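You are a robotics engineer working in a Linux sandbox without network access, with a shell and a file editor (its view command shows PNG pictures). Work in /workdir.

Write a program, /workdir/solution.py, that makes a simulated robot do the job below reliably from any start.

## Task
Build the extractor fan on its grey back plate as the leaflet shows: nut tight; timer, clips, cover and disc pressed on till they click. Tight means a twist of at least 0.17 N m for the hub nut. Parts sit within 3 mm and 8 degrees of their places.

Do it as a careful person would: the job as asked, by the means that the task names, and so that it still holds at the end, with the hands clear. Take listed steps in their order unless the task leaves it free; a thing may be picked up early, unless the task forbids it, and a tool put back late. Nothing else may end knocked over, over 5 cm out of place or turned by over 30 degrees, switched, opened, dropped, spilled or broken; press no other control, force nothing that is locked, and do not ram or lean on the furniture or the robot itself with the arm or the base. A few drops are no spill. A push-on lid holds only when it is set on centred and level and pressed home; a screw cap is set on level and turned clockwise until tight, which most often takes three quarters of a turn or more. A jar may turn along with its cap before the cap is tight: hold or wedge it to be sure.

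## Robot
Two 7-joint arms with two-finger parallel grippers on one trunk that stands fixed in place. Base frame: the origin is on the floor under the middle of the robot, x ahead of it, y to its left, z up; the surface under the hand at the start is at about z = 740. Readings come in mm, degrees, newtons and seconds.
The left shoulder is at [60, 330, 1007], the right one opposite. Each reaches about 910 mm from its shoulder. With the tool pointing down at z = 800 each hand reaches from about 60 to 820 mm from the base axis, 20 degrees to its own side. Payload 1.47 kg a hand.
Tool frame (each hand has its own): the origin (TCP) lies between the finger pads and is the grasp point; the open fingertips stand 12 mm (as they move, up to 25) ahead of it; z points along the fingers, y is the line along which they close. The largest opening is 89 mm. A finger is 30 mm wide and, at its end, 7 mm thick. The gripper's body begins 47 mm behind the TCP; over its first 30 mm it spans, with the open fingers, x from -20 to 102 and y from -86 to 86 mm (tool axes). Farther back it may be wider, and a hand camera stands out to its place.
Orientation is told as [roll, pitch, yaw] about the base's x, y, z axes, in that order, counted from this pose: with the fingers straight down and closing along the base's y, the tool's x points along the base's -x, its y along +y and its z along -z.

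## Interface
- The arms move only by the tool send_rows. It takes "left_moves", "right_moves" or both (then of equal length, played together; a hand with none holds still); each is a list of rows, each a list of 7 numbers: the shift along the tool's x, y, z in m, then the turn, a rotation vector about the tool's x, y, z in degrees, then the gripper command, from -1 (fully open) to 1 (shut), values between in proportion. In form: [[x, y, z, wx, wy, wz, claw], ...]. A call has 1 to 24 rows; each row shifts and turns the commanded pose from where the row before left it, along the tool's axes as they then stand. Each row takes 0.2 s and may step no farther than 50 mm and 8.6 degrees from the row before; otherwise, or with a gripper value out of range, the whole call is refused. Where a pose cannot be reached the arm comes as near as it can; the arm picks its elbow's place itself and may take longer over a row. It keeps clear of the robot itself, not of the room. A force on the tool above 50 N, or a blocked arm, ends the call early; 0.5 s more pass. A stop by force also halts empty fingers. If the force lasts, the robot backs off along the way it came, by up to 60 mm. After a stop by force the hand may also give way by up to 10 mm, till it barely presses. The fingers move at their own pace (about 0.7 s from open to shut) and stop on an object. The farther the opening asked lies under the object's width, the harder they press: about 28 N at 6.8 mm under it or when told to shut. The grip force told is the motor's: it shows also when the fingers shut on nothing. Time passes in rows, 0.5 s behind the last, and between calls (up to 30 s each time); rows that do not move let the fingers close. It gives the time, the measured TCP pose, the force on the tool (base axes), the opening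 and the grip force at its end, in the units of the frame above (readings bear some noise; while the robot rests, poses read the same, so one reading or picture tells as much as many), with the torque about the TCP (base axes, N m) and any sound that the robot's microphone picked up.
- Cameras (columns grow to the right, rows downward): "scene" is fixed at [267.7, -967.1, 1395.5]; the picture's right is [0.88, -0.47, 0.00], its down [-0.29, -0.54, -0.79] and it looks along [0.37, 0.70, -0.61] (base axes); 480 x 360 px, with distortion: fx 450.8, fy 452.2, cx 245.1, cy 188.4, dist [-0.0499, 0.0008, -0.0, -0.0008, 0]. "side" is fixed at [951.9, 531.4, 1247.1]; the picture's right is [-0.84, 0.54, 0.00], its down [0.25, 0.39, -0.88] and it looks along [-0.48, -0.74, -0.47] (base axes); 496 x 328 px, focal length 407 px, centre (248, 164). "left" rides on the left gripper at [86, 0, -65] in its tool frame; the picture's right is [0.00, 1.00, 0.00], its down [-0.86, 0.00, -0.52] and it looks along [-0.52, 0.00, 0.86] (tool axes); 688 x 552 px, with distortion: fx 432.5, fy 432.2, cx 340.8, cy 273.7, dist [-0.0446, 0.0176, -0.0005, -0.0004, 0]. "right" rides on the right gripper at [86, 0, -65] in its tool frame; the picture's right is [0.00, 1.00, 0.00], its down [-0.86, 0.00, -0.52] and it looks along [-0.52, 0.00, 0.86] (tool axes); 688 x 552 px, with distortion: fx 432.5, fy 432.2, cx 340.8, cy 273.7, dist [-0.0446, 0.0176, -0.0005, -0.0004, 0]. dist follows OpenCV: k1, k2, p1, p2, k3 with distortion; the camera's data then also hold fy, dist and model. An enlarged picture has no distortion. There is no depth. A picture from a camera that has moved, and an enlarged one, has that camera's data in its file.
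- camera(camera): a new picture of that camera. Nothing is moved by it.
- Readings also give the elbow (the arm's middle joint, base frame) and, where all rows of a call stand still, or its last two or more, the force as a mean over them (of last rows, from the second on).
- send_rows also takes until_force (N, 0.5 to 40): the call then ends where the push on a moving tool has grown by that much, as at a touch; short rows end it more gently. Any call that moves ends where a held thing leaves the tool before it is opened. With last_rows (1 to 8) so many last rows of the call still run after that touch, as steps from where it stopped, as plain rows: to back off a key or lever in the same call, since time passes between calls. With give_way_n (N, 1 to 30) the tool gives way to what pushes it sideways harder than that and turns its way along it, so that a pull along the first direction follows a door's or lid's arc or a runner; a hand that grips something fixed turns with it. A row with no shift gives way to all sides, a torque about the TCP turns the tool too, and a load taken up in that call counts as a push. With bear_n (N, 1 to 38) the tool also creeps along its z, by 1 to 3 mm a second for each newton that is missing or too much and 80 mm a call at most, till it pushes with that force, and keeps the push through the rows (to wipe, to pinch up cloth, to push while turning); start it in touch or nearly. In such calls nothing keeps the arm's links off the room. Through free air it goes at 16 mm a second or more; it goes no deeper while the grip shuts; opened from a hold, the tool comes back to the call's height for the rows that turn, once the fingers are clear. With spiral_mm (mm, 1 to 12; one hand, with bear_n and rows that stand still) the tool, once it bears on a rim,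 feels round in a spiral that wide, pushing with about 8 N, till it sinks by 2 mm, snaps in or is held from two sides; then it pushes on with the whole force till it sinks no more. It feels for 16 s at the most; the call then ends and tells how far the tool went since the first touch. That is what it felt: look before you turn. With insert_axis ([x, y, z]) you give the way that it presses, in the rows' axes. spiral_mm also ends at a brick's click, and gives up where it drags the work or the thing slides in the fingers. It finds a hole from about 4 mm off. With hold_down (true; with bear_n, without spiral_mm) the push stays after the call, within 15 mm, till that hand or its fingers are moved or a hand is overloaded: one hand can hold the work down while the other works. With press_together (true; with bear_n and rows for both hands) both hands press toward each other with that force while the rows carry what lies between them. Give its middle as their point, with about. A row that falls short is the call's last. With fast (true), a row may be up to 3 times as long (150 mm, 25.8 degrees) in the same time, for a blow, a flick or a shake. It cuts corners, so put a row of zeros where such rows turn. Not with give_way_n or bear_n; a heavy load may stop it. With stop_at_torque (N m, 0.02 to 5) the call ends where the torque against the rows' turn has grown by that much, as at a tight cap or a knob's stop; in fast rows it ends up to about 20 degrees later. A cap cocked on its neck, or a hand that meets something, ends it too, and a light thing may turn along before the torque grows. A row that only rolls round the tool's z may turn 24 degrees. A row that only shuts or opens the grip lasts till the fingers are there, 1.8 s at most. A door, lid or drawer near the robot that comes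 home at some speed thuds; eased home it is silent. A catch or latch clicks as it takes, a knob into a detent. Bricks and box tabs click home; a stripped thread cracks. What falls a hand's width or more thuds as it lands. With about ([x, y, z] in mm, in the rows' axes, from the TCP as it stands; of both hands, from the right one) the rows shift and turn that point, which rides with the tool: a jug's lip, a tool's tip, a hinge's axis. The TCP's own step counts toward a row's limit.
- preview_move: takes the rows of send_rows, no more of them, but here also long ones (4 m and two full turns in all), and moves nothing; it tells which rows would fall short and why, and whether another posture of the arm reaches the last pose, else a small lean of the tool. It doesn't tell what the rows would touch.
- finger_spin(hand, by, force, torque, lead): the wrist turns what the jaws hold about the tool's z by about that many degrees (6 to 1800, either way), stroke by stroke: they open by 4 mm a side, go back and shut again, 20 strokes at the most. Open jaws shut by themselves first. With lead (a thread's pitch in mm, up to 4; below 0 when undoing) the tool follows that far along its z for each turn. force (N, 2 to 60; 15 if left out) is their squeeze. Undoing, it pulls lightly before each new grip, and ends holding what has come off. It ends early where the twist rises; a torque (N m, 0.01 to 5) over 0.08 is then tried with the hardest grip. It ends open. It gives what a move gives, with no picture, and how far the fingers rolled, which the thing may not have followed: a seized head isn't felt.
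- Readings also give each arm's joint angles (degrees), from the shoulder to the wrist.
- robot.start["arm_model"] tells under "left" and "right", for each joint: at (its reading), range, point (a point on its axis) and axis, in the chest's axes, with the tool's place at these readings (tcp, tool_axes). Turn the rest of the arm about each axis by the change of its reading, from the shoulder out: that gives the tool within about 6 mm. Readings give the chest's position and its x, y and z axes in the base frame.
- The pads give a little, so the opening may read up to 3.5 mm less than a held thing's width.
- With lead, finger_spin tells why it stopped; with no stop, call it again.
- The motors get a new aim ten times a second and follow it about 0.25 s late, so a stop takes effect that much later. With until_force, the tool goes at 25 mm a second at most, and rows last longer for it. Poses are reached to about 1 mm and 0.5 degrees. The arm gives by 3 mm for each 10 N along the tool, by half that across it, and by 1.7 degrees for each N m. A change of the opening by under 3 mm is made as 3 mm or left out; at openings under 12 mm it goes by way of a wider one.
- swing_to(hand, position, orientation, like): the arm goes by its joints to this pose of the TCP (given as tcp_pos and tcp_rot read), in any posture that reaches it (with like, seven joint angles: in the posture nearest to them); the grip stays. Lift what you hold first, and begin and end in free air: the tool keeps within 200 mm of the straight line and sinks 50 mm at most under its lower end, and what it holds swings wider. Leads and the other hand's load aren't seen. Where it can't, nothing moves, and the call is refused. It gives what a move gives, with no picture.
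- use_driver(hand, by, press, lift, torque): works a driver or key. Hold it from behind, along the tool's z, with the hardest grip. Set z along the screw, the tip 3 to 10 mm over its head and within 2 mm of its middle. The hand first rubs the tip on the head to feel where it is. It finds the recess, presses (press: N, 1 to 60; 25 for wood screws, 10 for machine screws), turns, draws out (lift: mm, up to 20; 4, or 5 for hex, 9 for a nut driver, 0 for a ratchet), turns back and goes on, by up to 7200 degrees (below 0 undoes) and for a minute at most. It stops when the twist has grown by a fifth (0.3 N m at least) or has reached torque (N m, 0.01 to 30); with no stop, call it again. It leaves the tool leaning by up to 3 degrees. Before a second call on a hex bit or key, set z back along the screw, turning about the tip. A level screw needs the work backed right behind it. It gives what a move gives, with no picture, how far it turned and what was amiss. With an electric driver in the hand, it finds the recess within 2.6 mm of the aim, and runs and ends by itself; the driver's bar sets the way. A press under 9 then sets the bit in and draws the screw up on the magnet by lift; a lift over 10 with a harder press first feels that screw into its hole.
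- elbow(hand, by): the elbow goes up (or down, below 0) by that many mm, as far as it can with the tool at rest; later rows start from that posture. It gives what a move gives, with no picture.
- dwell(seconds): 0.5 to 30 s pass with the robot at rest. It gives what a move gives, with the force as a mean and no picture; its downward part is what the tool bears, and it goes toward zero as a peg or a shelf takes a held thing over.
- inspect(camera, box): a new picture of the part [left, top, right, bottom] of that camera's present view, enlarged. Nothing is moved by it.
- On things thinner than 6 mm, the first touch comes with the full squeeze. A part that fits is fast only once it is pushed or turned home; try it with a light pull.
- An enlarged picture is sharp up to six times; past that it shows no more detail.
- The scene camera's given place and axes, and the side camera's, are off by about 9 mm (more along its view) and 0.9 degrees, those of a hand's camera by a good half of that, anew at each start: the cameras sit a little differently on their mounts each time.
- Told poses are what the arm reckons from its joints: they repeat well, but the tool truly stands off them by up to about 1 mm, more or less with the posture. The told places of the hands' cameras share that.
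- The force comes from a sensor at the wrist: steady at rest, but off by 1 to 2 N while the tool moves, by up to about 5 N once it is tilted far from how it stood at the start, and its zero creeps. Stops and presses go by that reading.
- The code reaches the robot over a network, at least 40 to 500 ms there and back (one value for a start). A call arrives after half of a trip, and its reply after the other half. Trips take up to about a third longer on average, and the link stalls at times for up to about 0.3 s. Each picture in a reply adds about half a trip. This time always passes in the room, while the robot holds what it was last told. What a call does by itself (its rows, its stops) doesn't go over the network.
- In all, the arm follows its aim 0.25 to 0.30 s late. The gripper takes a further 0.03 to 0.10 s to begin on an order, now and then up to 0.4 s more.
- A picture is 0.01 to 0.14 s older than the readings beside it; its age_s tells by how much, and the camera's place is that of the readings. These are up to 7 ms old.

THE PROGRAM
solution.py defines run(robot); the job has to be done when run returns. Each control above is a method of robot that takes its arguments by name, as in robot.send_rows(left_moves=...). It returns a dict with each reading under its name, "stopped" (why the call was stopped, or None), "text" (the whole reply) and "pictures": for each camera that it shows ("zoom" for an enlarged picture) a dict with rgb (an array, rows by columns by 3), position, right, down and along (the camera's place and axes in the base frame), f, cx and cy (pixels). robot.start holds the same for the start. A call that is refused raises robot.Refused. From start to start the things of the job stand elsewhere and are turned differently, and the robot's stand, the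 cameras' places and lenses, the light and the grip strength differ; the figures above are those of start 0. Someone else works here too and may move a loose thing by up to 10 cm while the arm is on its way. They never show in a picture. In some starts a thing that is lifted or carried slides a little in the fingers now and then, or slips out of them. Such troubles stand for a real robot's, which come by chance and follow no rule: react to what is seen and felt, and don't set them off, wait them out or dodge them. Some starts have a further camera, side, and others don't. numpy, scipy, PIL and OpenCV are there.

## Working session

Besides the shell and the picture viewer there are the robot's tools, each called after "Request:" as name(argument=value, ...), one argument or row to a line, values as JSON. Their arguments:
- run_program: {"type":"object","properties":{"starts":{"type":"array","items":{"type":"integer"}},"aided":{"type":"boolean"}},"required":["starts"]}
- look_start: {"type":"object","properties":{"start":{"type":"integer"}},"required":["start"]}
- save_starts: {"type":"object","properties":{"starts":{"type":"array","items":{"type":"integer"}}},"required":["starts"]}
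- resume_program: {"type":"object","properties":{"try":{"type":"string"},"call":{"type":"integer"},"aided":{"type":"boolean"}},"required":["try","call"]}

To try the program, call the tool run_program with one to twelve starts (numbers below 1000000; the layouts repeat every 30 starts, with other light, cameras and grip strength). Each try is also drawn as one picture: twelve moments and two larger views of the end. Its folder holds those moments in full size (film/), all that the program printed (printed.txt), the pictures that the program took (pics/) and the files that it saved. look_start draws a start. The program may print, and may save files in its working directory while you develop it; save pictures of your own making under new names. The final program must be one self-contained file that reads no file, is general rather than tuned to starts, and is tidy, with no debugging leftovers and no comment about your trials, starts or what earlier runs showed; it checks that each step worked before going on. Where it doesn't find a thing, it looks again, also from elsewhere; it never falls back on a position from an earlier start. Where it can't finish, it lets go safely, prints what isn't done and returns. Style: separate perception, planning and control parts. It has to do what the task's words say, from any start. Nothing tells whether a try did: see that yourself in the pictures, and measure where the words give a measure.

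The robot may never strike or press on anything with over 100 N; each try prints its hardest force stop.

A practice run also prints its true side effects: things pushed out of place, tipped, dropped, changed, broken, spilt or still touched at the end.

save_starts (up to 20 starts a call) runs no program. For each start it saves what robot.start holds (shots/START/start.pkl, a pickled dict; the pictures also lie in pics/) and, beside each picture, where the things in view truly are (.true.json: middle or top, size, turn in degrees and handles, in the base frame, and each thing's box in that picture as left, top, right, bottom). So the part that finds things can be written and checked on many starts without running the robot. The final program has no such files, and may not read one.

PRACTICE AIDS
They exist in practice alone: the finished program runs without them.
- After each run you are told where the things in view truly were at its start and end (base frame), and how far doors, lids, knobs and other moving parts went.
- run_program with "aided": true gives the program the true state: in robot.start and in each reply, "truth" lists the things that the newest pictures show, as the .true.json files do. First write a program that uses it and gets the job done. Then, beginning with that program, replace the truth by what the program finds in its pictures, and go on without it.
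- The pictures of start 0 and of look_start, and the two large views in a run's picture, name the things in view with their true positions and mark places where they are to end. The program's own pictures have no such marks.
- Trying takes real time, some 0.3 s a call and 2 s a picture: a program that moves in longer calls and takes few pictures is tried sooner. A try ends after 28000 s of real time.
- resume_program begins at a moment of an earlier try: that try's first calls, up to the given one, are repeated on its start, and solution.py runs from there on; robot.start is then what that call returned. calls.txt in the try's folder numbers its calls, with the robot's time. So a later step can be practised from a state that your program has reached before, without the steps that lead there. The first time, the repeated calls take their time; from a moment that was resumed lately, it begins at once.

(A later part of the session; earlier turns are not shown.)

```bash
cd /workdir; ls; wc -l src/*; cat src/1_geometry.py src/2_shapes.py
```

```text
build.sh
dev
mont.py
pics
resume.sh
runs
shots
show.sh
sl.sh
sm.sh
solution.py
src
src_024
src_035
start0
tr.py
  228 src/1_geometry.py
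  201 src/2_shapes.py
  483 src/3_percept.py
  299 src/4_plan.py
  174 src/5_control.py
  409 src/6_job.py
   59 src/9_dev.py
 1853 total
"""Builds the extractor fan on its back plate, as the leaflet shows.

The file has five parts: geometry, the shapes of the things, perception, planning, control.
The job itself comes last. Lengths are in mm, angles in degrees, and a pose is a 4 x 4 matrix.
"""
import itertools
import re
from dataclasses import dataclass, replace
from functools import cached_property, lru_cache

import cv2
import numpy as np
from numpy.linalg import inv, norm
from scipy.spatial.transform import Rotation

# ======================================================================================
# Geometry
# ======================================================================================

TABLE_Z = 740.0
FINGERS_DOWN = np.diag([-1.0, 1.0, -1.0])


def pose(position=(0, 0, 0), turn=(0, 0, 0)):
    """The pose with this position and rotation vector."""
    matrix = np.eye(4)
    matrix[:3, :3] = Rotation.from_rotvec(turn, degrees=True).as_matrix()
    matrix[:3, 3] = position
    return matrix


def upright(x, y, z, yaw=0.0):
    return pose((x, y, z), (0, 0, yaw))


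def tool_pose(position, roll_pitch_yaw):
    """The pose of a tool, from the figures that the robot tells."""
    matrix = pose(position)
    matrix[:3, :3] = Rotation.from_euler('xyz', roll_pitch_yaw, degrees=True).as_matrix() @ FINGERS_DOWN
    return matrix


def raised(matrix, height):
    return pose((0, 0, height)) @ matrix


def turn_of(matrix):
    return Rotation.from_matrix(matrix[:3, :3]).as_rotvec(degrees=True)


def yaw_of(matrix):
    return np.degrees(np.arctan2(matrix[1, 0], matrix[0, 0]))


def lean_of(matrix):
    """The angle between a pose's z axis and straight up."""
    return np.degrees(np.arccos(np.clip(matrix[2, 2], -1, 1)))


def carry(matrix, points):
    return np.asarray(points, float) @ matrix[:3, :3].T + matrix[:3, 3]


def wrap(angle, period=360.0):
    return (angle + period / 2) % period - period / 2


def heading(angle):
    return np.array([np.cos(np.radians(angle)), np.sin(np.radians(angle))])


def apart(first, second):
    """The level distance between two poses."""
    return norm(first[:2, 3] - second[:2, 3])


@dataclass
class Solid:
    """An upright box (half: its two half widths) or tube (half: its radius)."""
    at: tuple
    half: tuple
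    bottom: float
    top: float
    bore: float = 0.0

    def level_distance(self, points):
        offset = points[..., :2] - self.at
        if len(self.half) == 1:
            return norm(offset, axis=-1) - self.half[0]
        beyond = np.abs(offset) - self.half
        return norm(np.maximum(beyond, 0), axis=-1) + np.minimum(beyond.max(axis=-1), 0)

    def distance(self, points):
        """How far the points lie outside the solid; below 0 within it."""
        beyond = np.maximum(points[..., 2] - self.top, self.bottom - points[..., 2])
        hollow = self.bore - norm(points[..., :2] - self.at, axis=-1) if self.bore else -np.inf
        return np.maximum(np.maximum(self.level_distance(points), beyond), hollow)

    def hides(self, points, ways, lengths):
        """Which rays, from points along unit ways for these lengths, pass through the solid."""
        skin = 0.15
        offset = points[:, :2] - self.at

        def slab(start, way, low, high):
            ends = (np.array([[low + skin], [high - skin]]) - start) / np.where(abs(way) < 1e-9, 1e-9, way)
            return ends.min(axis=0), ends.max(axis=0)

        def circle(radius):
            a = (ways[:, :2] ** 2).sum(axis=1) + 1e-12
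            b = (offset * ways[:, :2]).sum(axis=1)
            root = np.sqrt(np.maximum(b * b - a * ((offset ** 2).sum(axis=1) - radius ** 2), 0))
            return (-b - root) / a, (-b + root) / a

        def inside(*spans):
            spans += (slab(points[:, 2], ways[:, 2], self.bottom, self.top), (0 * lengths, lengths))
            return np.maximum(np.min([s[1] for s in spans], axis=0) - np.max([s[0] for s in spans], axis=0), 0)

        if len(self.half) == 2:
            return inside(*(slab(offset[:, k], ways[:, k], -self.half[k], self.half[k]) for k in (0, 1))) > 0.2
        hollow = inside(circle(self.bore + skin)) if self.bore else 0
        return inside(circle(self.half[0] - skin)) - hollow > 0.2


class Shape:
    """The edges that a thing shows in pictures and the solids that it fills, in its own frame."""

    def __init__(self):
        self.points, self.tangents = np.zeros((0, 3)), np.zeros((0, 3))
        self.walls, self.solids = [], []

    def _edge(self, points, tangents):
        self.points = np.vstack([self.points, points])
        self.tangents = np.vstack([self.tangents, tangents])
        return self

    def ring(self, radius, z, at=(0, 0)):
        count = int(np.clip(4 * radius, 14, 56))
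        cos, sin = heading(np.arange(count) * 360 / count)
        return self._edge(np.c_[at[0] + radius * cos, at[1] + radius * sin, 0 * cos + z], np.c_[-sin, cos, 0 * cos])

    def line(self, start, end, count=None):
        way = np.subtract(end, start, dtype=float)
        count = count or int(np.clip(norm(way) / 2.5, 4, 24))
        shares = np.linspace(0.08, 0.92, count)[:, None]
        return self._edge(start + way * shares, way / norm(way) + 0 * shares)

    def rectangle(self, half, z, at=(0, 0)):
        corners = [(at[0] + i * half[0], at[1] + j * half[1], z) for i, j in ((1, 1), (-1, 1), (-1, -1), (1, -1))]
        for k in range(4):
            self.line(corners[k - 1], corners[k])
        return self

    def tube(self, radius, bottom, top, at=(0, 0), bore=0.0, outlined=True):
        self.solids.append(Solid(at, (radius,), bottom, top, bore))
        if outlined:
            self.walls.append(self.solids[-1])
        return self

    def box(self, half, bottom, top, at=(0, 0)):
        self.solids.append(Solid(at, half, bottom, top))
        return self

    def fence(self, half, thickness, bottom, top, at=(0, 0)):
        """Four thin walls round a rectangle."""
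        t = thickness / 2
        for side in (-1, 1):
            self.box((t, half[1]), bottom, top, (at[0] + side * (half[0] - t), at[1]))
            self.box((half[0], t), bottom, top, (at[0], at[1] + side * (half[1] - t)))
        return self

    def add(self, other, place, outlined=True):
        """Takes in another shape that stands upright, and square to this one if it has boxes."""
        def moved(solids):
            return [replace(solid, at=tuple(carry(place, (*solid.at, 0))[:2]), bottom=solid.bottom + place[2, 3],
                            top=solid.top + place[2, 3]) for solid in solids]

        self.solids += moved(other.solids)
        if outlined:
            self.walls += moved(other.walls)
            self._edge(carry(place, other.points), other.tangents @ place[:3, :3].T)
        return self

    def edges_from(self, eye):
        """All edge points and their tangents, with the outlines of round walls as this eye sees them."""
        points, tangents = [self.points], [self.tangents]
        for wall in self.walls:
            offset = eye[:2] - wall.at
            towards = np.degrees(np.arctan2(offset[1], offset[0]))
            aside = np.degrees(np.arccos(wall.half[0] / max(norm(offset), wall.half[0])))
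            count = int(np.clip((wall.top - wall.bottom) / 2, 3, 9))
            heights = wall.bottom + (wall.top - wall.bottom) * np.linspace(0.12, 0.88, count)
            for side in (-1, 1):
                spot = wall.at + wall.half[0] * heading(towards + side * aside)
                points.append(np.c_[np.tile(spot, (count, 1)), heights])
                tangents.append(np.tile([0.0, 0.0, 1.0], (count, 1)))
        return np.vstack(points), np.vstack(tangents)

    def hides(self, points, eye):
        lengths = norm(eye - points, axis=1)
        ways = (eye - points) / lengths[:, None]
        hidden = np.zeros(len(points), bool)
        for solid in self.solids:
            hidden |= solid.hides(points, ways, lengths)
        return hidden

    def clearances(self, points):
        """How far the points stay from each solid, beside or above it."""
        return [np.maximum(solid.level_distance(points), points[..., 2] - solid.top).min() for solid in self.solids]

    def rise_needed(self, points, margin):
        """How far the points have to rise to be this far above every solid that they come this near."""
        return max(np.max(solid.top + margin - points[:, 2], where=solid.level_distance(points) < margin,
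                          initial=-np.inf) for solid in self.solids)

    @cached_property
    def soles(self):
        """Points round the foot of each solid."""
        ways = heading(np.arange(0, 360, 7.5)).T
        rims = [(solid, ways * solid.half[0] if len(solid.half) == 1 else np.clip(1.5 * ways, -1, 1) * solid.half)
                for solid in self.solids]
        return np.vstack([np.c_[rim + solid.at, np.full(len(rim), solid.bottom)] for solid, rim in rims])

    @cached_property
    def hull(self):
        """Points that enclose the thing, whichever way it is turned."""
        return np.vstack([self.soles, self.points])


# ======================================================================================
# The shapes of the things
# ======================================================================================

OPEN_GAP = 88.8
PIN_ANGLES = (0, 120, 240)
PINS = [tuple(40 * heading(angle)) for angle in PIN_ANGLES]
SEAT, CUP, FRAME = (-62, 0), (68, 50), (70, -45)


def tip_ahead(gap):
    """How far the fingertips stand ahead of the TCP at this opening."""
    return np.interp(gap, (0, 18, 31, 45, 56, 67, OPEN_GAP), (24.7, 25.3, 24.9, 23.6, 22.1, 19.7, 12.2))


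def finger_outline():
    """The edges along which a hand's camera sees its own open fingers against the background."""
    shape = Shape()
    for side in (-1, 1):
        pad, back = side * 44.73, side * 51.74
        shape.line((-10, pad, 11.07), (9, pad, 11.07), 20).line((-15.42, pad, 5), (-15.42, pad, -21), 20)
        shape.line((15.37, back, 7), (15.37, back, -5), 20)
        shape.line((13.6, side * 47.2, 11.75), (13.6, side * 50.7, 11.75), 12)
    return shape


def finger_solids(gap):
    shape, tip = Shape(), tip_ahead(gap)
    for side in (-1, 1):
        shape.box((16, 4.3), tip - 40, tip + 0.5, (0, side * (gap / 2 + 3.6)))
        shape.box((8.5, 4), tip - 40, tip - 7, (0, side * (gap / 2 + 10)))
        shape.box((14, 20), tip - 70, tip - 36, (0, side * (gap / 2 + 19)))
    return shape


@lru_cache(maxsize=None)
def hand_points(gap):
    """Points all over the outside of a hand, in its tool frame."""
    tip, inner = tip_ahead(gap), gap / 2
    halves = [((-15.4, 15.4), (inner, inner + 7.4), (tip - 38, tip), 4.5),
              ((-7.5, 7.5), (inner + 7.4, inner + 13.2), (tip - 38, tip - 8), 6),
              ((-14, 14), (inner, inner + 19), (tip - 54, tip - 38), 10),
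              ((-9, 9), (inner + 19, inner + 33), (tip - 60, tip - 46), 14),
              ((-9, 9), (inner + 33, min(inner + 53, 89)), (tip - 75, tip - 55), 10),
              ((-22, 22), (0, 53), (-80, -45), 11),
              ((-41, 41), (0, 56), (-260, -80), 20),
              ((-59, -32), (0, 20), (-122, -75), 14),
              ((36, 76), (0, 10), (-125, -80), 14),
              ((72, 114), (0, 16), (-100, -59), 11)]
    points = []
    for *sides, spacing in halves:
        box = np.array(list(itertools.product(*(np.linspace(a, b, int(np.ceil((b - a) / spacing)) + 1)
                                                for a, b in sides))))
        points.append(box[((box == box.min(axis=0)) | (box == box.max(axis=0))).any(axis=1)])
    return np.vstack(points + [half * (1, -1, 1) for half in points])


def plate_shape():
    shape = Shape().box((100, 85), 0, 4).fence((96, 81), 2, 4, 12.4).fence((19, 25), 2.5, 4, 12, FRAME)
    shape.rectangle((95.9, 80.9), 12.4).rectangle((94, 79), 12.4).rectangle((93.5, 78.5), 4)
    shape.ring(27, 11.1, SEAT).ring(24.45, 11.1, SEAT).ring(23.45, 10, SEAT).tube(27, 4, 11, SEAT, 24, False)
    shape.ring(15, 17.9, CUP).ring(12.17, 17.9, CUP).ring(11.47, 16.85, CUP).tube(15, 4, 17.8, CUP, 11.9)
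    shape.rectangle((4, 16), 4.06, FRAME).rectangle((19, 25), 12, FRAME).rectangle((100, 85), 4)
    for pin in PINS:
        shape.ring(1.76, 30, pin).tube(2.94, 4, 27.5, pin)
    return shape


def drum(radius, height, shoulder=None, crown=None):
    """An upright cylinder; above the height of a shoulder it narrows to the radius of its crown."""
    shape = Shape().ring(radius, 0).ring(radius, shoulder or height).tube(radius, 0, shoulder or height)
    return shape.ring(crown, height).tube(crown, 0, height, outlined=False) if crown else shape


def block(half, height):
    shape = Shape().box(half, 0, height).rectangle(half, height).rectangle(half, 0)
    for x, y in itertools.product((-half[0], half[0]), (-half[1], half[1])):
        shape.line((x, y, 0), (x, y, height))
    return shape


def shutter_shape():
    shape = Shape().ring(23, 0).ring(20, 0).ring(23, 20).ring(20, 20).tube(23, 0, 20, bore=20)
    shape.tube(23, 0, 8, outlined=False)
    return shape.line((-19, 1.1, 12), (19, 1.1, 12)).line((-19, -1.1, 12), (19, -1.1, 12))


def motor_shape():
    shape = drum(24, 28, 26, 22).ring(24, 8.9).ring(24, 16.5).tube(3.9, 28, 65).ring(2.9, 66)
    for angle, ear in zip(PIN_ANGLES, PINS):
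        shape.ring(8.5, 2.9, ear).ring(3.6, 2.9, ear).tube(8.5, 0, 2.9, ear, outlined=False)
        shape.tube(6, 0, 2.9, tuple(29 * heading(angle)), outlined=False)
    return shape


def impeller_shape():
    return Shape().ring(15, 27).ring(4.4, 27).tube(15, 0, 27).tube(50, 0, 16, outlined=False)


def cover_shape():
    shape = block((100, 85), 86.7)
    for slot, side, lip in itertools.product(range(-7, 8), (-1, 1), (-2.15, 2.15)):
        shape.line((24 * side, 10.57 * slot + lip, 86.5), (70 * side, 10.57 * slot + lip, 86.5), 3)
    for slot, x in itertools.product(range(-7, 8), (-72, 72)):
        shape.line((x, 10.57 * slot - 0.5, 87), (x, 10.57 * slot + 0.5, 87), 1)
    return shape.ring(22, 100.4).ring(20.6, 102).ring(22, 87).tube(22, 87, 100.4).tube(20.6, 87, 102, outlined=False)


def leaflet_shape():
    """A board that leans back from its foot, which lies along the x axis."""
    shape = Shape().line((-210, 0, 2), (210, 0, 2), 48)
    for x in (-210, 210):
        shape.line((x, 0, 2), (x, 87, 162))
    for step in range(1, 14):
        depth = 195 - 144 * (step - 1) / 13
        shape.box((210, depth / 2), 0, 265 * step / 13, (0, 197 - depth / 2))
    return shape


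# A colour runs from its matt to its glossy hue, and over a range of brightness. Hues are the logarithms
# of red and of blue over green, the brightness is that of green; all are counted from the table's wood.
WOOD = ((0.0, 0.0), (0.0, 0.0), (-1.0, 0.4))
GREY = ((-0.26, 0.40), (-0.17, 0.27), (-0.7, 1.0))
BLACK = ((-0.22, 0.38), (-0.06, 0.14), (-2.2, -0.65))
ORANGE = ((0.35, -0.48), (0.15, 0.06), (-0.9, 0.5))
YELLOW = ((-0.04, -0.70), (-0.12, -0.16), (-0.3, 0.7))
BRASS = ((0.11, -0.55), (-0.12, -0.22), (-1.0, 0.9))
BLUE = ((-0.66, 0.86), (-0.36, 0.60), (-1.0, 0.3))
TEAL = ((-1.12, 0.32), (-0.60, 0.30), (-0.9, 0.6))


@dataclass(eq=False)
class Kind:
    """What is known of one kind of thing beforehand."""
    name: str
    shape: Shape
    colour: tuple
    face: Solid              # the coloured face that shows from above
    count: int = 1
    period: float = 0.0      # it looks the same after a turn by this much; 0 for a round thing
    hollow: bool = False     # it is open below, so that other things may reach into it
    lettering: tuple = ()    # the heights between which its side is printed on

    @property
    def size(self):
        return norm(self.face.half)

    @property
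    def radius(self):
        return norm(self.shape.soles[:, :2], axis=1).max()

    @property
    def body(self):
        return self.shape.solids[0]

    @property
    def middle(self):
        return np.array([0, 0, self.body.top / 2])

    @property
    def bulk(self):
        """How far the body reaches from its middle."""
        return norm((*self.body.half, self.body.top / 2))

    @cached_property
    def plain(self):
        """The shape of the body alone, which looks the same upside down."""
        half, top = self.body.half, self.body.top
        return block(half, top) if len(half) == 2 else drum(half[0], top)

    def yaws(self, step):
        return np.arange(0, self.period, step) if self.period else [0.0]


def face(half, z, bore=0.0):
    return Solid((0, 0), half, z, z, bore)


PLATE = Kind('back plate', plate_shape(), GREY, face((100, 85), 9), period=360)
COVER = Kind('cover', cover_shape(), GREY, face((100, 85), 87), period=180, hollow=True)
LEAFLET = Kind('leaflet', leaflet_shape(), GREY, Solid((0, 25), (210, 25), 4, 4), period=360)
CAPACITOR = Kind('capacitor', drum(11, 40, 39, 10), YELLOW, face((10.5,), 40), lettering=(23, 27.5))
TIMER = Kind('timer', block((16, 22), 23.5).ring(5, 24), BLUE, face((16, 22), 24, 5), period=180)
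SHUTTER = Kind('shutter', shutter_shape(), GREY, face((23,), 20), period=180)
MOUNT = Kind('mount', drum(8, 11).ring(3.4, 11).ring(3.4, 0), BLACK, face((8,), 11), count=3)
MOTOR = Kind('motor', motor_shape(), GREY, face((23,), 27), period=120)
CLIP = Kind('clip', drum(7.5, 14, 12, 6.8).ring(3.2, 0).ring(4.5, 0), ORANGE, face((7,), 13), count=3)
IMPELLER = Kind('impeller', impeller_shape(), TEAL, face((15,), 27, 4.4))
NUT = Kind('nut', drum(12.3, 12).ring(4.2, 12).ring(5.3, 0), BRASS, face((12,), 12, 4.2))
DISC = Kind('disc', drum(28, 18, 15, 26).ring(23, 0), GREY, face((27,), 17), hollow=True)
KINDS = (PLATE, COVER, LEAFLET, CAPACITOR, TIMER, SHUTTER, MOUNT, MOTOR, CLIP, IMPELLER, NUT, DISC)


@dataclass(eq=False)
class Thing:
    kind: Kind
    place: np.ndarray
    score: float = 1.0
    lost: bool = False       # it is known to have gone from its place
```

```bash
cd /workdir; cat src/3_percept.py
```

```text
# ======================================================================================
# Perception
# ======================================================================================

NOMINAL_MOUNT = pose((86.4, 0, -64.8), (0, -31.13, 0)) @ pose(turn=(0, 0, 90))
LEAST_SCORE = 0.3


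class View:
    """A hand camera's picture, freed of distortion, and the pose that it was taken from."""

    def __init__(self, picture, tool, gap, mount):
        self.rgb, self.tool, self.gap, self.camera = picture['rgb'], tool, gap, tool @ mount
        self.focal, self.centre = picture['f'], np.array([picture['cx'], picture['cy']])
        self.size = self.rgb.shape[1::-1]
        if picture.get('dist') is not None:
            lens = np.array([[self.focal, 0, self.centre[0]], [0, picture['fy'], self.centre[1]], [0, 0, 1]])
            ideal = lens.copy()
            ideal[1, 1] = self.focal
            maps = cv2.initUndistortRectifyMap(lens, np.array(picture['dist'], float), None, ideal,
                                               self.size, cv2.CV_32FC1)
            self.rgb = cv2.remap(self.rgb, *maps, cv2.INTER_CUBIC, borderMode=cv2.BORDER_REPLICATE)
        self.tone = cv2.GaussianBlur(16 * np.sqrt(self.rgb.astype(np.float32) + 4), (0, 0), 0.9)

    @cached_property
    def tints(self):
        """The hue and the brightness of each pixel, counted from the table's wood."""
        red, green, blue = np.moveaxis(2 * np.log(self.tone / 16), 2, 0)
        tints = np.dstack([red - green, blue - green, green])
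        wood = np.array([0.26, -0.43, 4.7])
        woody = tints[(abs(tints - wood) < (0.16, 0.15, 0.9)).all(axis=2)]
        return (tints - (np.median(woody, axis=0) if len(woody) > 5000 else wood)).astype(np.float32)

    @cached_property
    def field(self):
        return edge_field(self.tone, 3.5, 1.2)

    @cached_property
    def unmasked(self):
        """1 where the picture shows the room, 0 where it shows the fingers."""
        mask = np.ones(self.size[::-1], np.float32)
        for box in finger_solids(self.gap).solids:
            corners = list(itertools.product(*((box.at[k] - box.half[k], box.at[k] + box.half[k]) for k in (0, 1)),
                                             (box.bottom, box.top)))
            hull = cv2.convexHull(self.project(carry(self.tool, corners))[0].astype(np.int32))
            cv2.fillConvexPoly(mask, hull, 0)
        return cv2.erode(mask, np.ones((7, 7)), borderValue=0)

    def reduced(self, point, grain):
        """The same view with pixels that are this large at a point, unless they are larger already."""
        scale = min(1.0, self.project(point)[1] / self.focal / grain)
        rgb = cv2.resize(self.rgb, None, fx=scale, fy=scale, interpolation=cv2.INTER_AREA)
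        cx, cy = (self.centre + 0.5) * scale - 0.5
        return View({'rgb': rgb, 'f': self.focal * scale, 'cx': cx, 'cy': cy}, self.tool, self.gap,
                    inv(self.tool) @ self.camera)

    def plane_map(self, corner, z, step):
        """The homography from a level plane, in steps from a corner, to the picture."""
        plane = np.array([[step, 0, corner[0]], [0, step, corner[1]], [0, 0, z], [0, 0, 1]])
        lens = np.array([[self.focal, 0, self.centre[0]], [0, self.focal, self.centre[1]], [0, 0, 1]])
        return lens @ (inv(self.camera) @ plane)[:3]

    def project(self, points):
        """The pixels and depths of points in the base frame."""
        local = carry(inv(self.camera), points)
        depths = np.maximum(local[..., 2], 1.0)
        return local[..., :2] / depths[..., None] * self.focal + self.centre, depths

    def shows(self, pixels, margin=4):
        return ((pixels > margin) & (pixels < np.subtract(self.size, margin + 1))).all(axis=-1)

    def hidden(self, points, others):
        """Which points lie behind the fingers or behind one of the other things."""
        hidden = np.zeros(len(points), bool)
        for shape, place in [(finger_solids(self.gap), self.tool)] + [(o.kind.shape, o.place) for o in others]:
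            back = inv(place)
            hidden |= shape.hides(carry(back, points), carry(back, self.camera[:3, 3]))
        return hidden

    def edges(self, shape, place, others=None):
        """The visible edge points of a shape: base frame, pixel, normal in the picture, depth."""
        eye = carry(inv(place), self.camera[:3, 3])
        local, tangents = shape.edges_from(eye)
        points = carry(place, local)
        pixels, depths = self.project(points)
        ways = self.project(carry(place, local + 0.1 * tangents))[0] - pixels
        lengths = norm(ways, axis=1)
        keep = self.shows(pixels) & (lengths > 0.025 * self.focal / depths) & ~shape.hides(local, eye)
        if others is not None:
            keep &= ~self.hidden(points, others)
        normals = ways[keep, ::-1] * (-1, 1) / lengths[keep, None]
        return points[keep], pixels[keep], normals, depths[keep]

    def nearest_edges(self, pixels, normals, reach):
        """Along each normal, the offset (pixels) and strength of the likeliest edge within reach."""
        steps = np.arange(-reach - 2, reach + 3, dtype=np.float32)
        lines = pixels[:, None] + normals[:, None] * steps[None, :, None]
        along = (normals[:, ::-1] * (-1, 1))[:, None]
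        profiles = sum(sample(self.tone, lines + k * along) for k in (-1.2, 0, 1.2)) / 3
        slopes = norm(profiles[:, 2:] - profiles[:, :-2], axis=2) / 2
        before, middle, after, steps = slopes[:, :-2], slopes[:, 1:-1], slopes[:, 2:], steps[2:-2]
        peaks = np.where((middle >= after) & (middle > before), middle, 0)
        best = np.arange(len(pixels)), np.argmax(np.sqrt(peaks) * np.exp(-1.5 * (steps / reach) ** 2), axis=1)
        fine = 0.5 * (before - after)[best] / np.minimum((before - 2 * middle + after)[best], -1e-6)
        return steps[best[1]] + np.clip(fine, -1, 1), peaks[best]


def sample(image, pixels):
    pixels = pixels.astype(np.float32)
    return cv2.remap(image, pixels[..., 0], pixels[..., 1], cv2.INTER_LINEAR, borderMode=cv2.BORDER_REPLICATE)


def fit_edges(shape, place, views, spread, reaches, others=None, pivot=(0, 0, 0)):
    """Moves a shape till its edges lie on those in the views. Gives the pose and its support (0 to 1).

    spread says how far the pose may be off, along and about its own axes through the pivot;
    reaches are the distances (mm) over which edges are sought, round by round.
    """
    spread = np.array(spread, float)
    free = spread > 0
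    start, shift, support = place @ pose(pivot), np.zeros(6), 0.0
    for reach in reaches:
        rows, misses, weights, grains = [], [], [], []
        frame = start @ pose(shift[:3], shift[3:])
        for view in views:
            points, pixels, normals, depths = view.edges(shape, frame @ inv(pose(pivot)), others)
            if not len(points):
                continue
            grain = depths / view.focal
            offsets, strengths = view.nearest_edges(pixels, normals, max(2, round(reach / np.median(grain))))
            slant = ((pixels - view.centre) * normals).sum(axis=1) / view.focal
            pushes = np.c_[normals, -slant] @ view.camera[:3, :3].T @ frame[:3, :3]
            rows.append(np.c_[pushes, np.radians(np.cross(carry(inv(frame), points), pushes))][:, free])
            misses.append(offsets * grain)
            weights.append(strengths ** 2 / (strengths ** 2 + 2.5 ** 2))
            grains.append(grain)
        if sum(map(len, rows)) < 12:
            return place, 0.0
        rows, misses, weights, grains = map(np.concatenate, (rows, misses, weights, grains))
        scale, step = np.maximum(0.6 * grains, reach / 4), np.zeros(free.sum())
        for _ in range(8):
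            trust = weights / (1 + ((misses - rows @ step) / scale) ** 2) / (2 * scale) ** 2
            step = np.linalg.solve(rows.T @ (rows * trust[:, None]) + np.diag(spread[free] ** -2),
                                   rows.T @ (trust * misses) - shift[free] / spread[free] ** 2)
        shift[free] += step
        support = np.mean(weights * np.exp(-((misses - rows @ step) / np.maximum(grains, 0.3)) ** 2))
    return start @ pose(shift[:3], shift[3:]) @ inv(pose(pivot)), support


def edge_field(tone, faint, blur):
    """The direction of the edges in a picture, as a vector of twice their angle; long where they are plain."""
    across, down = (cv2.Sobel(tone, cv2.CV_32F, *order, scale=1 / 8) for order in ((1, 0), (0, 1)))
    xx, yy, xy = (across ** 2).sum(axis=2), (down ** 2).sum(axis=2), (across * down).sum(axis=2)
    return cv2.GaussianBlur(np.dstack([xx - yy, 2 * xy]) / (xx + yy + faint ** 2)[..., None], (0, 0), blur)


def doubled(normals):
    return np.c_[normals[:, 0] ** 2 - normals[:, 1] ** 2, 2 * normals[:, 0] * normals[:, 1]]


def sweep(shape, places, shifts, views, others=None):
    """Of these poses, each moved by each of the shifts, the one whose edges agree best with the views', and how well."""
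    best, best_score = places[0], 0.0
    for place in places:
        scores = np.zeros(len(shifts))
        for view in views:
            points, _, normals, _ = view.edges(shape, place, others)
            for first in range(0, len(shifts) if len(points) >= 12 else 0, 4000):
                pixels = view.project(points + shifts[first:first + 4000, None])[0]
                agreement = (sample(view.field, pixels) * doubled(normals)).sum(axis=2) * view.shows(pixels)
                scores[first:first + 4000] += agreement.mean(axis=1) / len(views)
        if scores.max() > best_score:
            best, best_score = pose(shifts[scores.argmax()]) @ place, scores.max()
    return best, best_score


def grid(*axes):
    """All combinations of offsets; each axis is given as (half range, step)."""
    return np.array(list(itertools.product(*(np.arange(-(half // step), half // step + 1) * step
                                             for half, step in axes))), float)


def find_mount(whole, enlarged):
    """How a camera truly sits on its hand, from the outline of the open fingers, and the support.

    The views come with the nominal mount.
    """
    fingers = finger_outline()
    shifts = grid((16, 1), (16, 1), (32, 2)) @ whole.camera[:3, :3].T
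    whole.field = edge_field(whole.tone, 9, 2.5)
    place, _ = sweep(fingers, [whole.tool], shifts, [whole])
    place, _ = fit_edges(fingers, place, [whole], (3, 3, 3, 1, 1, 1), (2, 1.5, 1))
    place, support = fit_edges(fingers, place, enlarged, (3, 3, 3, 1, 1, 1), (0.8, 0.5, 0.3, 0.3))
    return inv(place) @ whole.camera, support


def likeness(tints, colour):
    """How well each tint matches a colour, from 0 to 1."""
    matt, glossy, (dark, bright) = map(np.float32, colour)
    way = glossy - matt
    share = np.clip((tints[..., :2] - matt) @ way / max(way @ way, 1e-6), 0, 1)
    miss = (((tints[..., :2] - matt - share[..., None] * way) / np.float32((0.07, 0.11))) ** 2).sum(axis=-1)
    return np.exp(-miss - ((tints[..., 2] - np.clip(tints[..., 2], dark, bright)) / 0.15) ** 2)


def top_view(views, colour, z, region, step):
    """The edges and a colour in a level plane, as a mean over all views that show each spot."""
    corner, size = region[0], tuple(((np.subtract(region[1], region[0])) / step).astype(int) + 1)
    sums = np.zeros(size[::-1] + (4,), np.float32)
    for view in views:
        homography = view.plane_map(corner, z, step)
        columns, rows = np.meshgrid(*map(np.arange, size), sparse=True)
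        depths = homography[2, 0] * columns + homography[2, 1] * rows + homography[2, 2]
        shrink = step * view.focal / max(view.camera[2, 3] - z, 50) / 1.3

        def lay(image):
            if shrink > 1.2:
                image = cv2.GaussianBlur(image, (0, 0), 0.45 * shrink)
            return cv2.warpPerspective(image, homography, size, flags=cv2.INTER_LINEAR | cv2.WARP_INVERSE_MAP)

        seen = cv2.erode(lay(view.unmasked), np.ones((3, 3))) * ((depths > 20) & (depths < 750))
        if seen.any():
            layers = [edge_field(lay(view.tone), 4, 1.0), lay(likeness(view.tints, colour)), np.ones_like(seen)]
            sums += np.dstack(layers) * seen[..., None]
    return sums[..., :3] / np.maximum(sums[..., 3:], 1)


def face_template(kind, yaw, step):
    """What top_view is correlated with: the face's edges, and its colour against the rim round it."""
    rim = 4 + kind.size / 8
    reach = int((kind.size + 2 * rim + norm(kind.face.at)) / step) + 1
    spots = np.stack(np.meshgrid(*[np.arange(-reach, reach + 1) * step] * 2), axis=-1)
    turn = upright(0, 0, 0, yaw)[:2, :2]
    distances = kind.face.level_distance(spots @ turn)
    within, around = distances < 0, (distances > rim / 3) & (distances < 2 * rim)
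    template = np.zeros(distances.shape + (3,), np.float32)
    template[..., 2] = within / within.sum() - 0.6 * around / around.sum()
    level = (abs(kind.shape.points[:, 2] - kind.face.top) < 5.5) & (kind.shape.tangents[:, 2] == 0)
    columns, rows = (np.round(kind.shape.points[level, :2] @ turn.T / step).astype(int) + reach).T
    np.add.at(template[..., :2], (rows, columns), -doubled(kind.shape.tangents[level, :2] @ turn.T) / level.sum())
    return template


def proposals(views, kind, level, region, count):
    """The likeliest places in a region for things of a kind that stand upright at this level."""
    step = 2.5 if kind.size > 60 else 1.5 if kind.size > 14 else 1.0
    margin = 1.3 * kind.size
    region = np.add(region, [[-margin], [margin]])
    plane = top_view(views, kind.colour, level + kind.face.top, region, step)
    yaws = kind.yaws(np.degrees(2.2 * step / kind.size)) if len(kind.face.half) == 2 else [0.0]
    if kind is LEAFLET:
        yaws = np.arange(-120, -60, 1.5)
    scores, best_yaws = np.full(plane.shape[:2], -9.0), np.zeros(plane.shape[:2])
    for yaw in yaws:
        template = face_template(kind, yaw, step)
        score = sum(cv2.filter2D(plane[..., k], -1, template[..., k], borderType=cv2.BORDER_CONSTANT)
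                    for k in range(3))
        best_yaws[score > scores] = yaw
        scores = np.maximum(scores, score)
    border = int(margin / step)
    scores = np.pad(scores[border:-border, border:-border], border, constant_values=-9)
    places = []
    while len(places) < count and scores.max() > 0.25:
        row, column = np.unravel_index(scores.argmax(), scores.shape)
        places.append(upright(*(region[0] + step * np.array([column, row])), level, best_yaws[row, column]))
        cv2.circle(scores, (int(column), int(row)), int(min(kind.size + 6, 40) / step), -9, -1)
    return places


def face_colour(view, kind, place, others=()):
    """How well the picture has the kind's colour where its face would be; None if that is out of sight."""
    spots = grid(*[(kind.size, kind.size / 5)] * 2) + kind.face.at
    spots = spots[(kind.face.level_distance(spots) < -1) & (norm(spots - kind.face.at, axis=1) >= kind.face.bore)]
    points = carry(place, np.c_[spots, np.full(len(spots), kind.face.top)])
    pixels = view.project(points)[0]
    pixels = pixels[view.shows(pixels) & ~view.hidden(points, others)]
    if len(pixels) < 0.3 * len(points):
        return None
    return likeness(sample(view.tints, pixels[:, None]), kind.colour).mean()


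def wood_around(view, kind, place, others):
    """How much of the ground round a thing looks like the table's top."""
    local = (kind.radius + 9) * heading(np.arange(0, 360, 10)).T
    local = np.c_[local, np.zeros(len(local))]
    points = carry(place, local)
    pixels = view.project(points)[0]
    pixels = pixels[view.shows(pixels) & ~view.hidden(points, others + [Thing(kind, place)])]
    return likeness(sample(view.tints, pixels[:, None]), WOOD).mean() if len(pixels) else 0.0


def examine(views, kind, place, others, span=5):
    """Fits a kind near a place. Its score tells how well edges and colour agree."""
    views = [view for view in views if face_colour(view, kind, place, others) is not None]
    if not views:
        return Thing(kind, place, 0.0)
    best = max(views, key=lambda view: len(view.edges(kind.shape, place, others)[0])
               / np.sqrt(norm(view.camera[:3, 3] - place[:3, 3])))
    if len(kind.face.half) == 1:
        turns = kind.yaws(4)
    else:
        turns = np.arange(-2, 3) * np.degrees(1.5 / kind.size)
        turns = np.r_[turns, turns + 180] if kind.name == PLATE.name else turns
    place, _ = sweep(kind.shape, [place @ upright(0, 0, 0, turn) for turn in turns],
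                     grid((span, 1), (span, 1), (0, 1)), [best], others)
    place, support = fit_edges(kind.shape, place, views, (3, 3, 0.4, 0, 0, 3 if kind.period else 0),
                               (2.5, 1.5, 1.0), others)
    colour = max(face_colour(view, kind, place, others) or 0.0 for view in views)
    ground = 1.0
    if kind.size < 60 and abs(place[2, 3] - TABLE_Z) < 2:
        ground = max(wood_around(view, kind, place, others) for view in views)
    return Thing(kind, place, support * min(1.0, colour / 0.55) * min(1.0, ground / 0.5))


def overlap(first, second):
    """Whether the middle of either thing lies within the other."""
    return any(min(a.kind.shape.clearances(carry(inv(a.place), b.place[:3, 3] + (0, 0, 1)))) < 0
               for a, b in ((first, second), (second, first)))


def find_things(views, wanted, region, known, level=TABLE_Z):
    """Finds the wanted things (kind: number) in a region, besides the known ones. Large things go first."""
    found = []
    for large in (True, False):
        others = known + found
        candidates = [examine(views, kind, place, others)
                      for kind, number in wanted.items() if (kind.size > 60) == large
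                      for place in proposals(views, kind, level, region, number + 3)]
        for thing in sorted(candidates, key=lambda candidate: -candidate.score):
            if (thing.score > LEAST_SCORE and sum(other.kind is thing.kind for other in found) < wanted[thing.kind]
                    and not any(overlap(thing, other) for other in known + found)):
                found.append(thing)
    return found


def refit(thing, views, others, span):
    """A known thing as new views show it, within a span of where it was."""
    kind = thing.kind
    turns = np.arange(-4, 5) * 1.5 / np.radians(max(kind.size, 40)) if kind.period else [0]
    place, _ = sweep(kind.shape, [thing.place @ upright(0, 0, 0, turn) for turn in turns],
                     grid((span, 0.6), (span, 0.6), (0, 1)), views[:1], others)
    place, support = fit_edges(kind.shape, place, views, (2, 2, 0.5, 0, 0, 2 if kind.period else 0),
                               (1.2, 0.8, 0.5, 0.4), others)
    return Thing(kind, place, support)


def refit_held(thing, views, pivot):
    """A thing in the fingers as new views show it. It may have slid, turned or swung between the pads."""
    kind, view = thing.kind, views[0]

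    def fit(start, swing):
        spread = (1.5, 1.5, 0.8, swing, swing, 1.5 if kind.period else 0)
        return Thing(kind, *fit_edges(kind.shape, start, views, spread, (1.2, 0.8, 0.5, 0.3, 0.3), [], pivot))

    hinge = pose(carry(thing.place, pivot), turn_of(view.tool))
    shifts = (grid((4, 0.7), (0.7, 0.7), (4.5, 1.5)) + (0, 0, 3)) @ view.tool[:3, :3].T
    best = fit(thing.place, 0.5)
    for most_swing in (0, 12):
        turns = grid((0, 1), (most_swing, 3), (9 if kind.period else 0, 1))
        places = [hinge @ pose(turn=turn) @ inv(hinge) @ thing.place for turn in turns]
        other = fit(sweep(kind.shape, places, shifts, [view], [])[0], 0.5 + most_swing / 8)
        if other.score > best.score + 0.05:
            best = other
    return best


def distance_to(things, points, least=0.0):
    """How far the points are from the table and from the things, leaving out solids thinner than least."""
    distances = [points[..., 2] - TABLE_Z]
    for thing in things:
        local = carry(inv(thing.place), points)
        distances += [solid.distance(local) for solid in thing.kind.shape.solids if max(solid.half) > least]
    return np.min(distances, axis=0)


def has_room(kind, middles, others):
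    """Whether a part could come to rest with its middle at these points. A pin may pass through it."""
    core = 0.6 * min(*kind.body.half, kind.middle[2])
    return ((distance_to([] if kind.hollow else others, middles, 4.5) > core)
            & (distance_to(others, middles) < max(kind.bulk, 0.8 * kind.radius) + 3))


def coloured(view, kind, middles):
    """How much of a part's colour a view shows round each of these points."""
    shown = likeness(view.tints, kind.colour) * view.unmasked
    core = min(*kind.body.half, kind.middle[2]) * view.focal / (view.camera[2, 3] - TABLE_Z)
    pixels = view.project(middles)[0]
    blurred = cv2.GaussianBlur(shown, (0, 0), 0.6 * core)
    return blurred[tuple(np.clip(pixels, 0, np.subtract(view.size, 1)).astype(int).T[::-1])] * view.shows(pixels)


def likely_middles(views, kind, region, others):
    """Where the middle of a part might be in a region, as far as its colour and the other things tell."""
    step = kind.bulk / 5
    axes = [np.arange(low, high, step) for low, high in np.transpose(region)]
    middles = np.stack(np.meshgrid(*axes, np.arange(TABLE_Z + 5, TABLE_Z + 140, 2 * step)), axis=-1).reshape(-1, 3)
    middles = middles[sum(coloured(view, kind, middles) > 0.3 for view in views) >= 2]
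    return middles[has_room(kind, middles, others)]


def lying_poses(kind):
    """All the ways that a part's plain body can be turned, in coarse steps, with its middle at the origin."""
    yaws = kind.yaws(15) if len(kind.body.half) == 2 else [0]
    return [pose(turn=(*tilt * heading(way), 0)) @ upright(*-kind.middle, yaw) for tilt in range(0, 91, 15)
            for way in np.linspace(0, 360, int(23.9 * np.sin(np.radians(tilt))) + 1, endpoint=False) for yaw in yaws]


def lettered(views, kind, place):
    """How busy the pictures are where a part's lettering would be."""
    if not kind.lettering:
        return 0.0
    band = Shape()
    for z in np.linspace(*kind.lettering, 4):
        band.ring(kind.body.half[0], z)
    band.solids = kind.shape.solids
    pixels = [(view, view.edges(band, place)[1]) for view in views]
    return sum(norm(sample(view.field, some[None]), axis=2).mean() for view, some in pixels if len(some))


def fit_freely(kind, place, views, others):
    """Fits a part in any pose, from a rough pose of its plain body. Tells its top from its foot."""
    grain, middle = kind.bulk / 11, carry(place, kind.middle)
    spread = (grain, grain, grain, 6, 6, 6 if len(kind.body.half) == 2 else 0)
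    for fineness in (1, 2):
        some = [view.reduced(middle, grain / fineness) for view in views]
        place, _ = fit_edges(kind.plain, place, some, spread, np.array([3, 2, 2]) * grain / fineness, others, kind.middle)
    fits, fine = [], [view.reduced(middle, min(grain / 4, 0.6)) for view in views]
    for start in (place, place @ pose(2 * kind.middle, (180, 0, 0))):
        turns = kind.yaws(5) if len(kind.body.half) == 1 else [0]
        start, _ = sweep(kind.shape, [start @ upright(0, 0, 0, turn) for turn in turns],
                         grid((0, 1), (0, 1), (2, 1)) @ start[:3, :3].T, some, others)
        start, support = fit_edges(kind.shape, start, fine, (1.5, 1.5, 1.5, 3, 3, 3 if kind.period else 0),
                                   (max(grain / 2, 1.2), 1.0, 0.8, 0.5), others, kind.middle)
        fits.append(Thing(kind, start, support))
    return max(fits, key=lambda fit: fit.score + lettered(fine, kind, fit.place) + 0.02 * fit.place[2, 2])


def nearest_views(views, point):
    """The three views that show a point best."""
    showing = [view for view in views if view.shows(view.project(point)[0])]
    return sorted(showing, key=lambda view: view.project(point)[1] + norm(view.camera[:2, 3] - point[:2]))[:3]


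def find_stray(views, kind, middles, others):
    """The ways in which a part might lie with its middle at one of these points, the likeliest first."""
    poses, guesses, found = lying_poses(kind), [], []
    patches = (middles - middles.min(axis=0, initial=np.inf))[:, :2] // (2.5 * kind.bulk)
    for patch in np.unique(patches, axis=0):
        some = middles[(patches == patch).all(axis=1)]
        middle = some.mean(axis=0)
        coarse = [view.reduced(middle, kind.bulk / 11) for view in nearest_views(views, middle)]
        if len(coarse) > 1:
            guesses.append(sweep(kind.plain, [pose(middle) @ turned for turned in poses], some - middle, coarse))
    for place, _ in sorted(guesses, key=lambda guess: -guess[1])[:8]:
        thing = fit_freely(kind, place, nearest_views(views, carry(place, kind.middle)), others)
        sunk = np.mean(distance_to(others, carry(thing.place, kind.shape.points), 4.5) < -3)
        if thing.score > LEAST_SCORE and sunk < 0.1 and has_room(kind, carry(thing.place, kind.middle), others):
            found.append(thing)
    return sorted(found, key=lambda thing: -thing.score)


class Table:
    """Where the table's top shows bare."""
    REGION = ((170, -780), (930, 560))
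    STEP = 4

    def __init__(self, views):
        bare = top_view(views, WOOD, TABLE_Z, self.REGION, self.STEP)[..., 2]
        bare = cv2.morphologyEx((bare > 0.3).astype(np.uint8), cv2.MORPH_CLOSE, np.ones((11, 11)))
        self.room = self.STEP * cv2.distanceTransform(np.pad(bare, 1), cv2.DIST_L2, 5)[1:-1, 1:-1]

    def free_spots(self, kind, things):
        """Spots where a thing of this kind has room to stand and to be taken."""
        rows, columns = np.nonzero(self.room[::5, ::5] > kind.radius + 20)
        spots = np.c_[np.c_[columns, rows] * 5 * self.STEP + self.REGION[0], np.full(len(rows), TABLE_Z)]
        room = np.full(len(spots), np.inf)
        for thing in things:
            local = carry(inv(thing.place), spots)
            for solid in thing.kind.shape.solids:
                room = np.minimum(room, solid.level_distance(local) - kind.radius - min(solid.top, 90) * 0.6)
        return spots[room >= min(35, np.percentile(room, 90)), :2] if len(spots) else []
```

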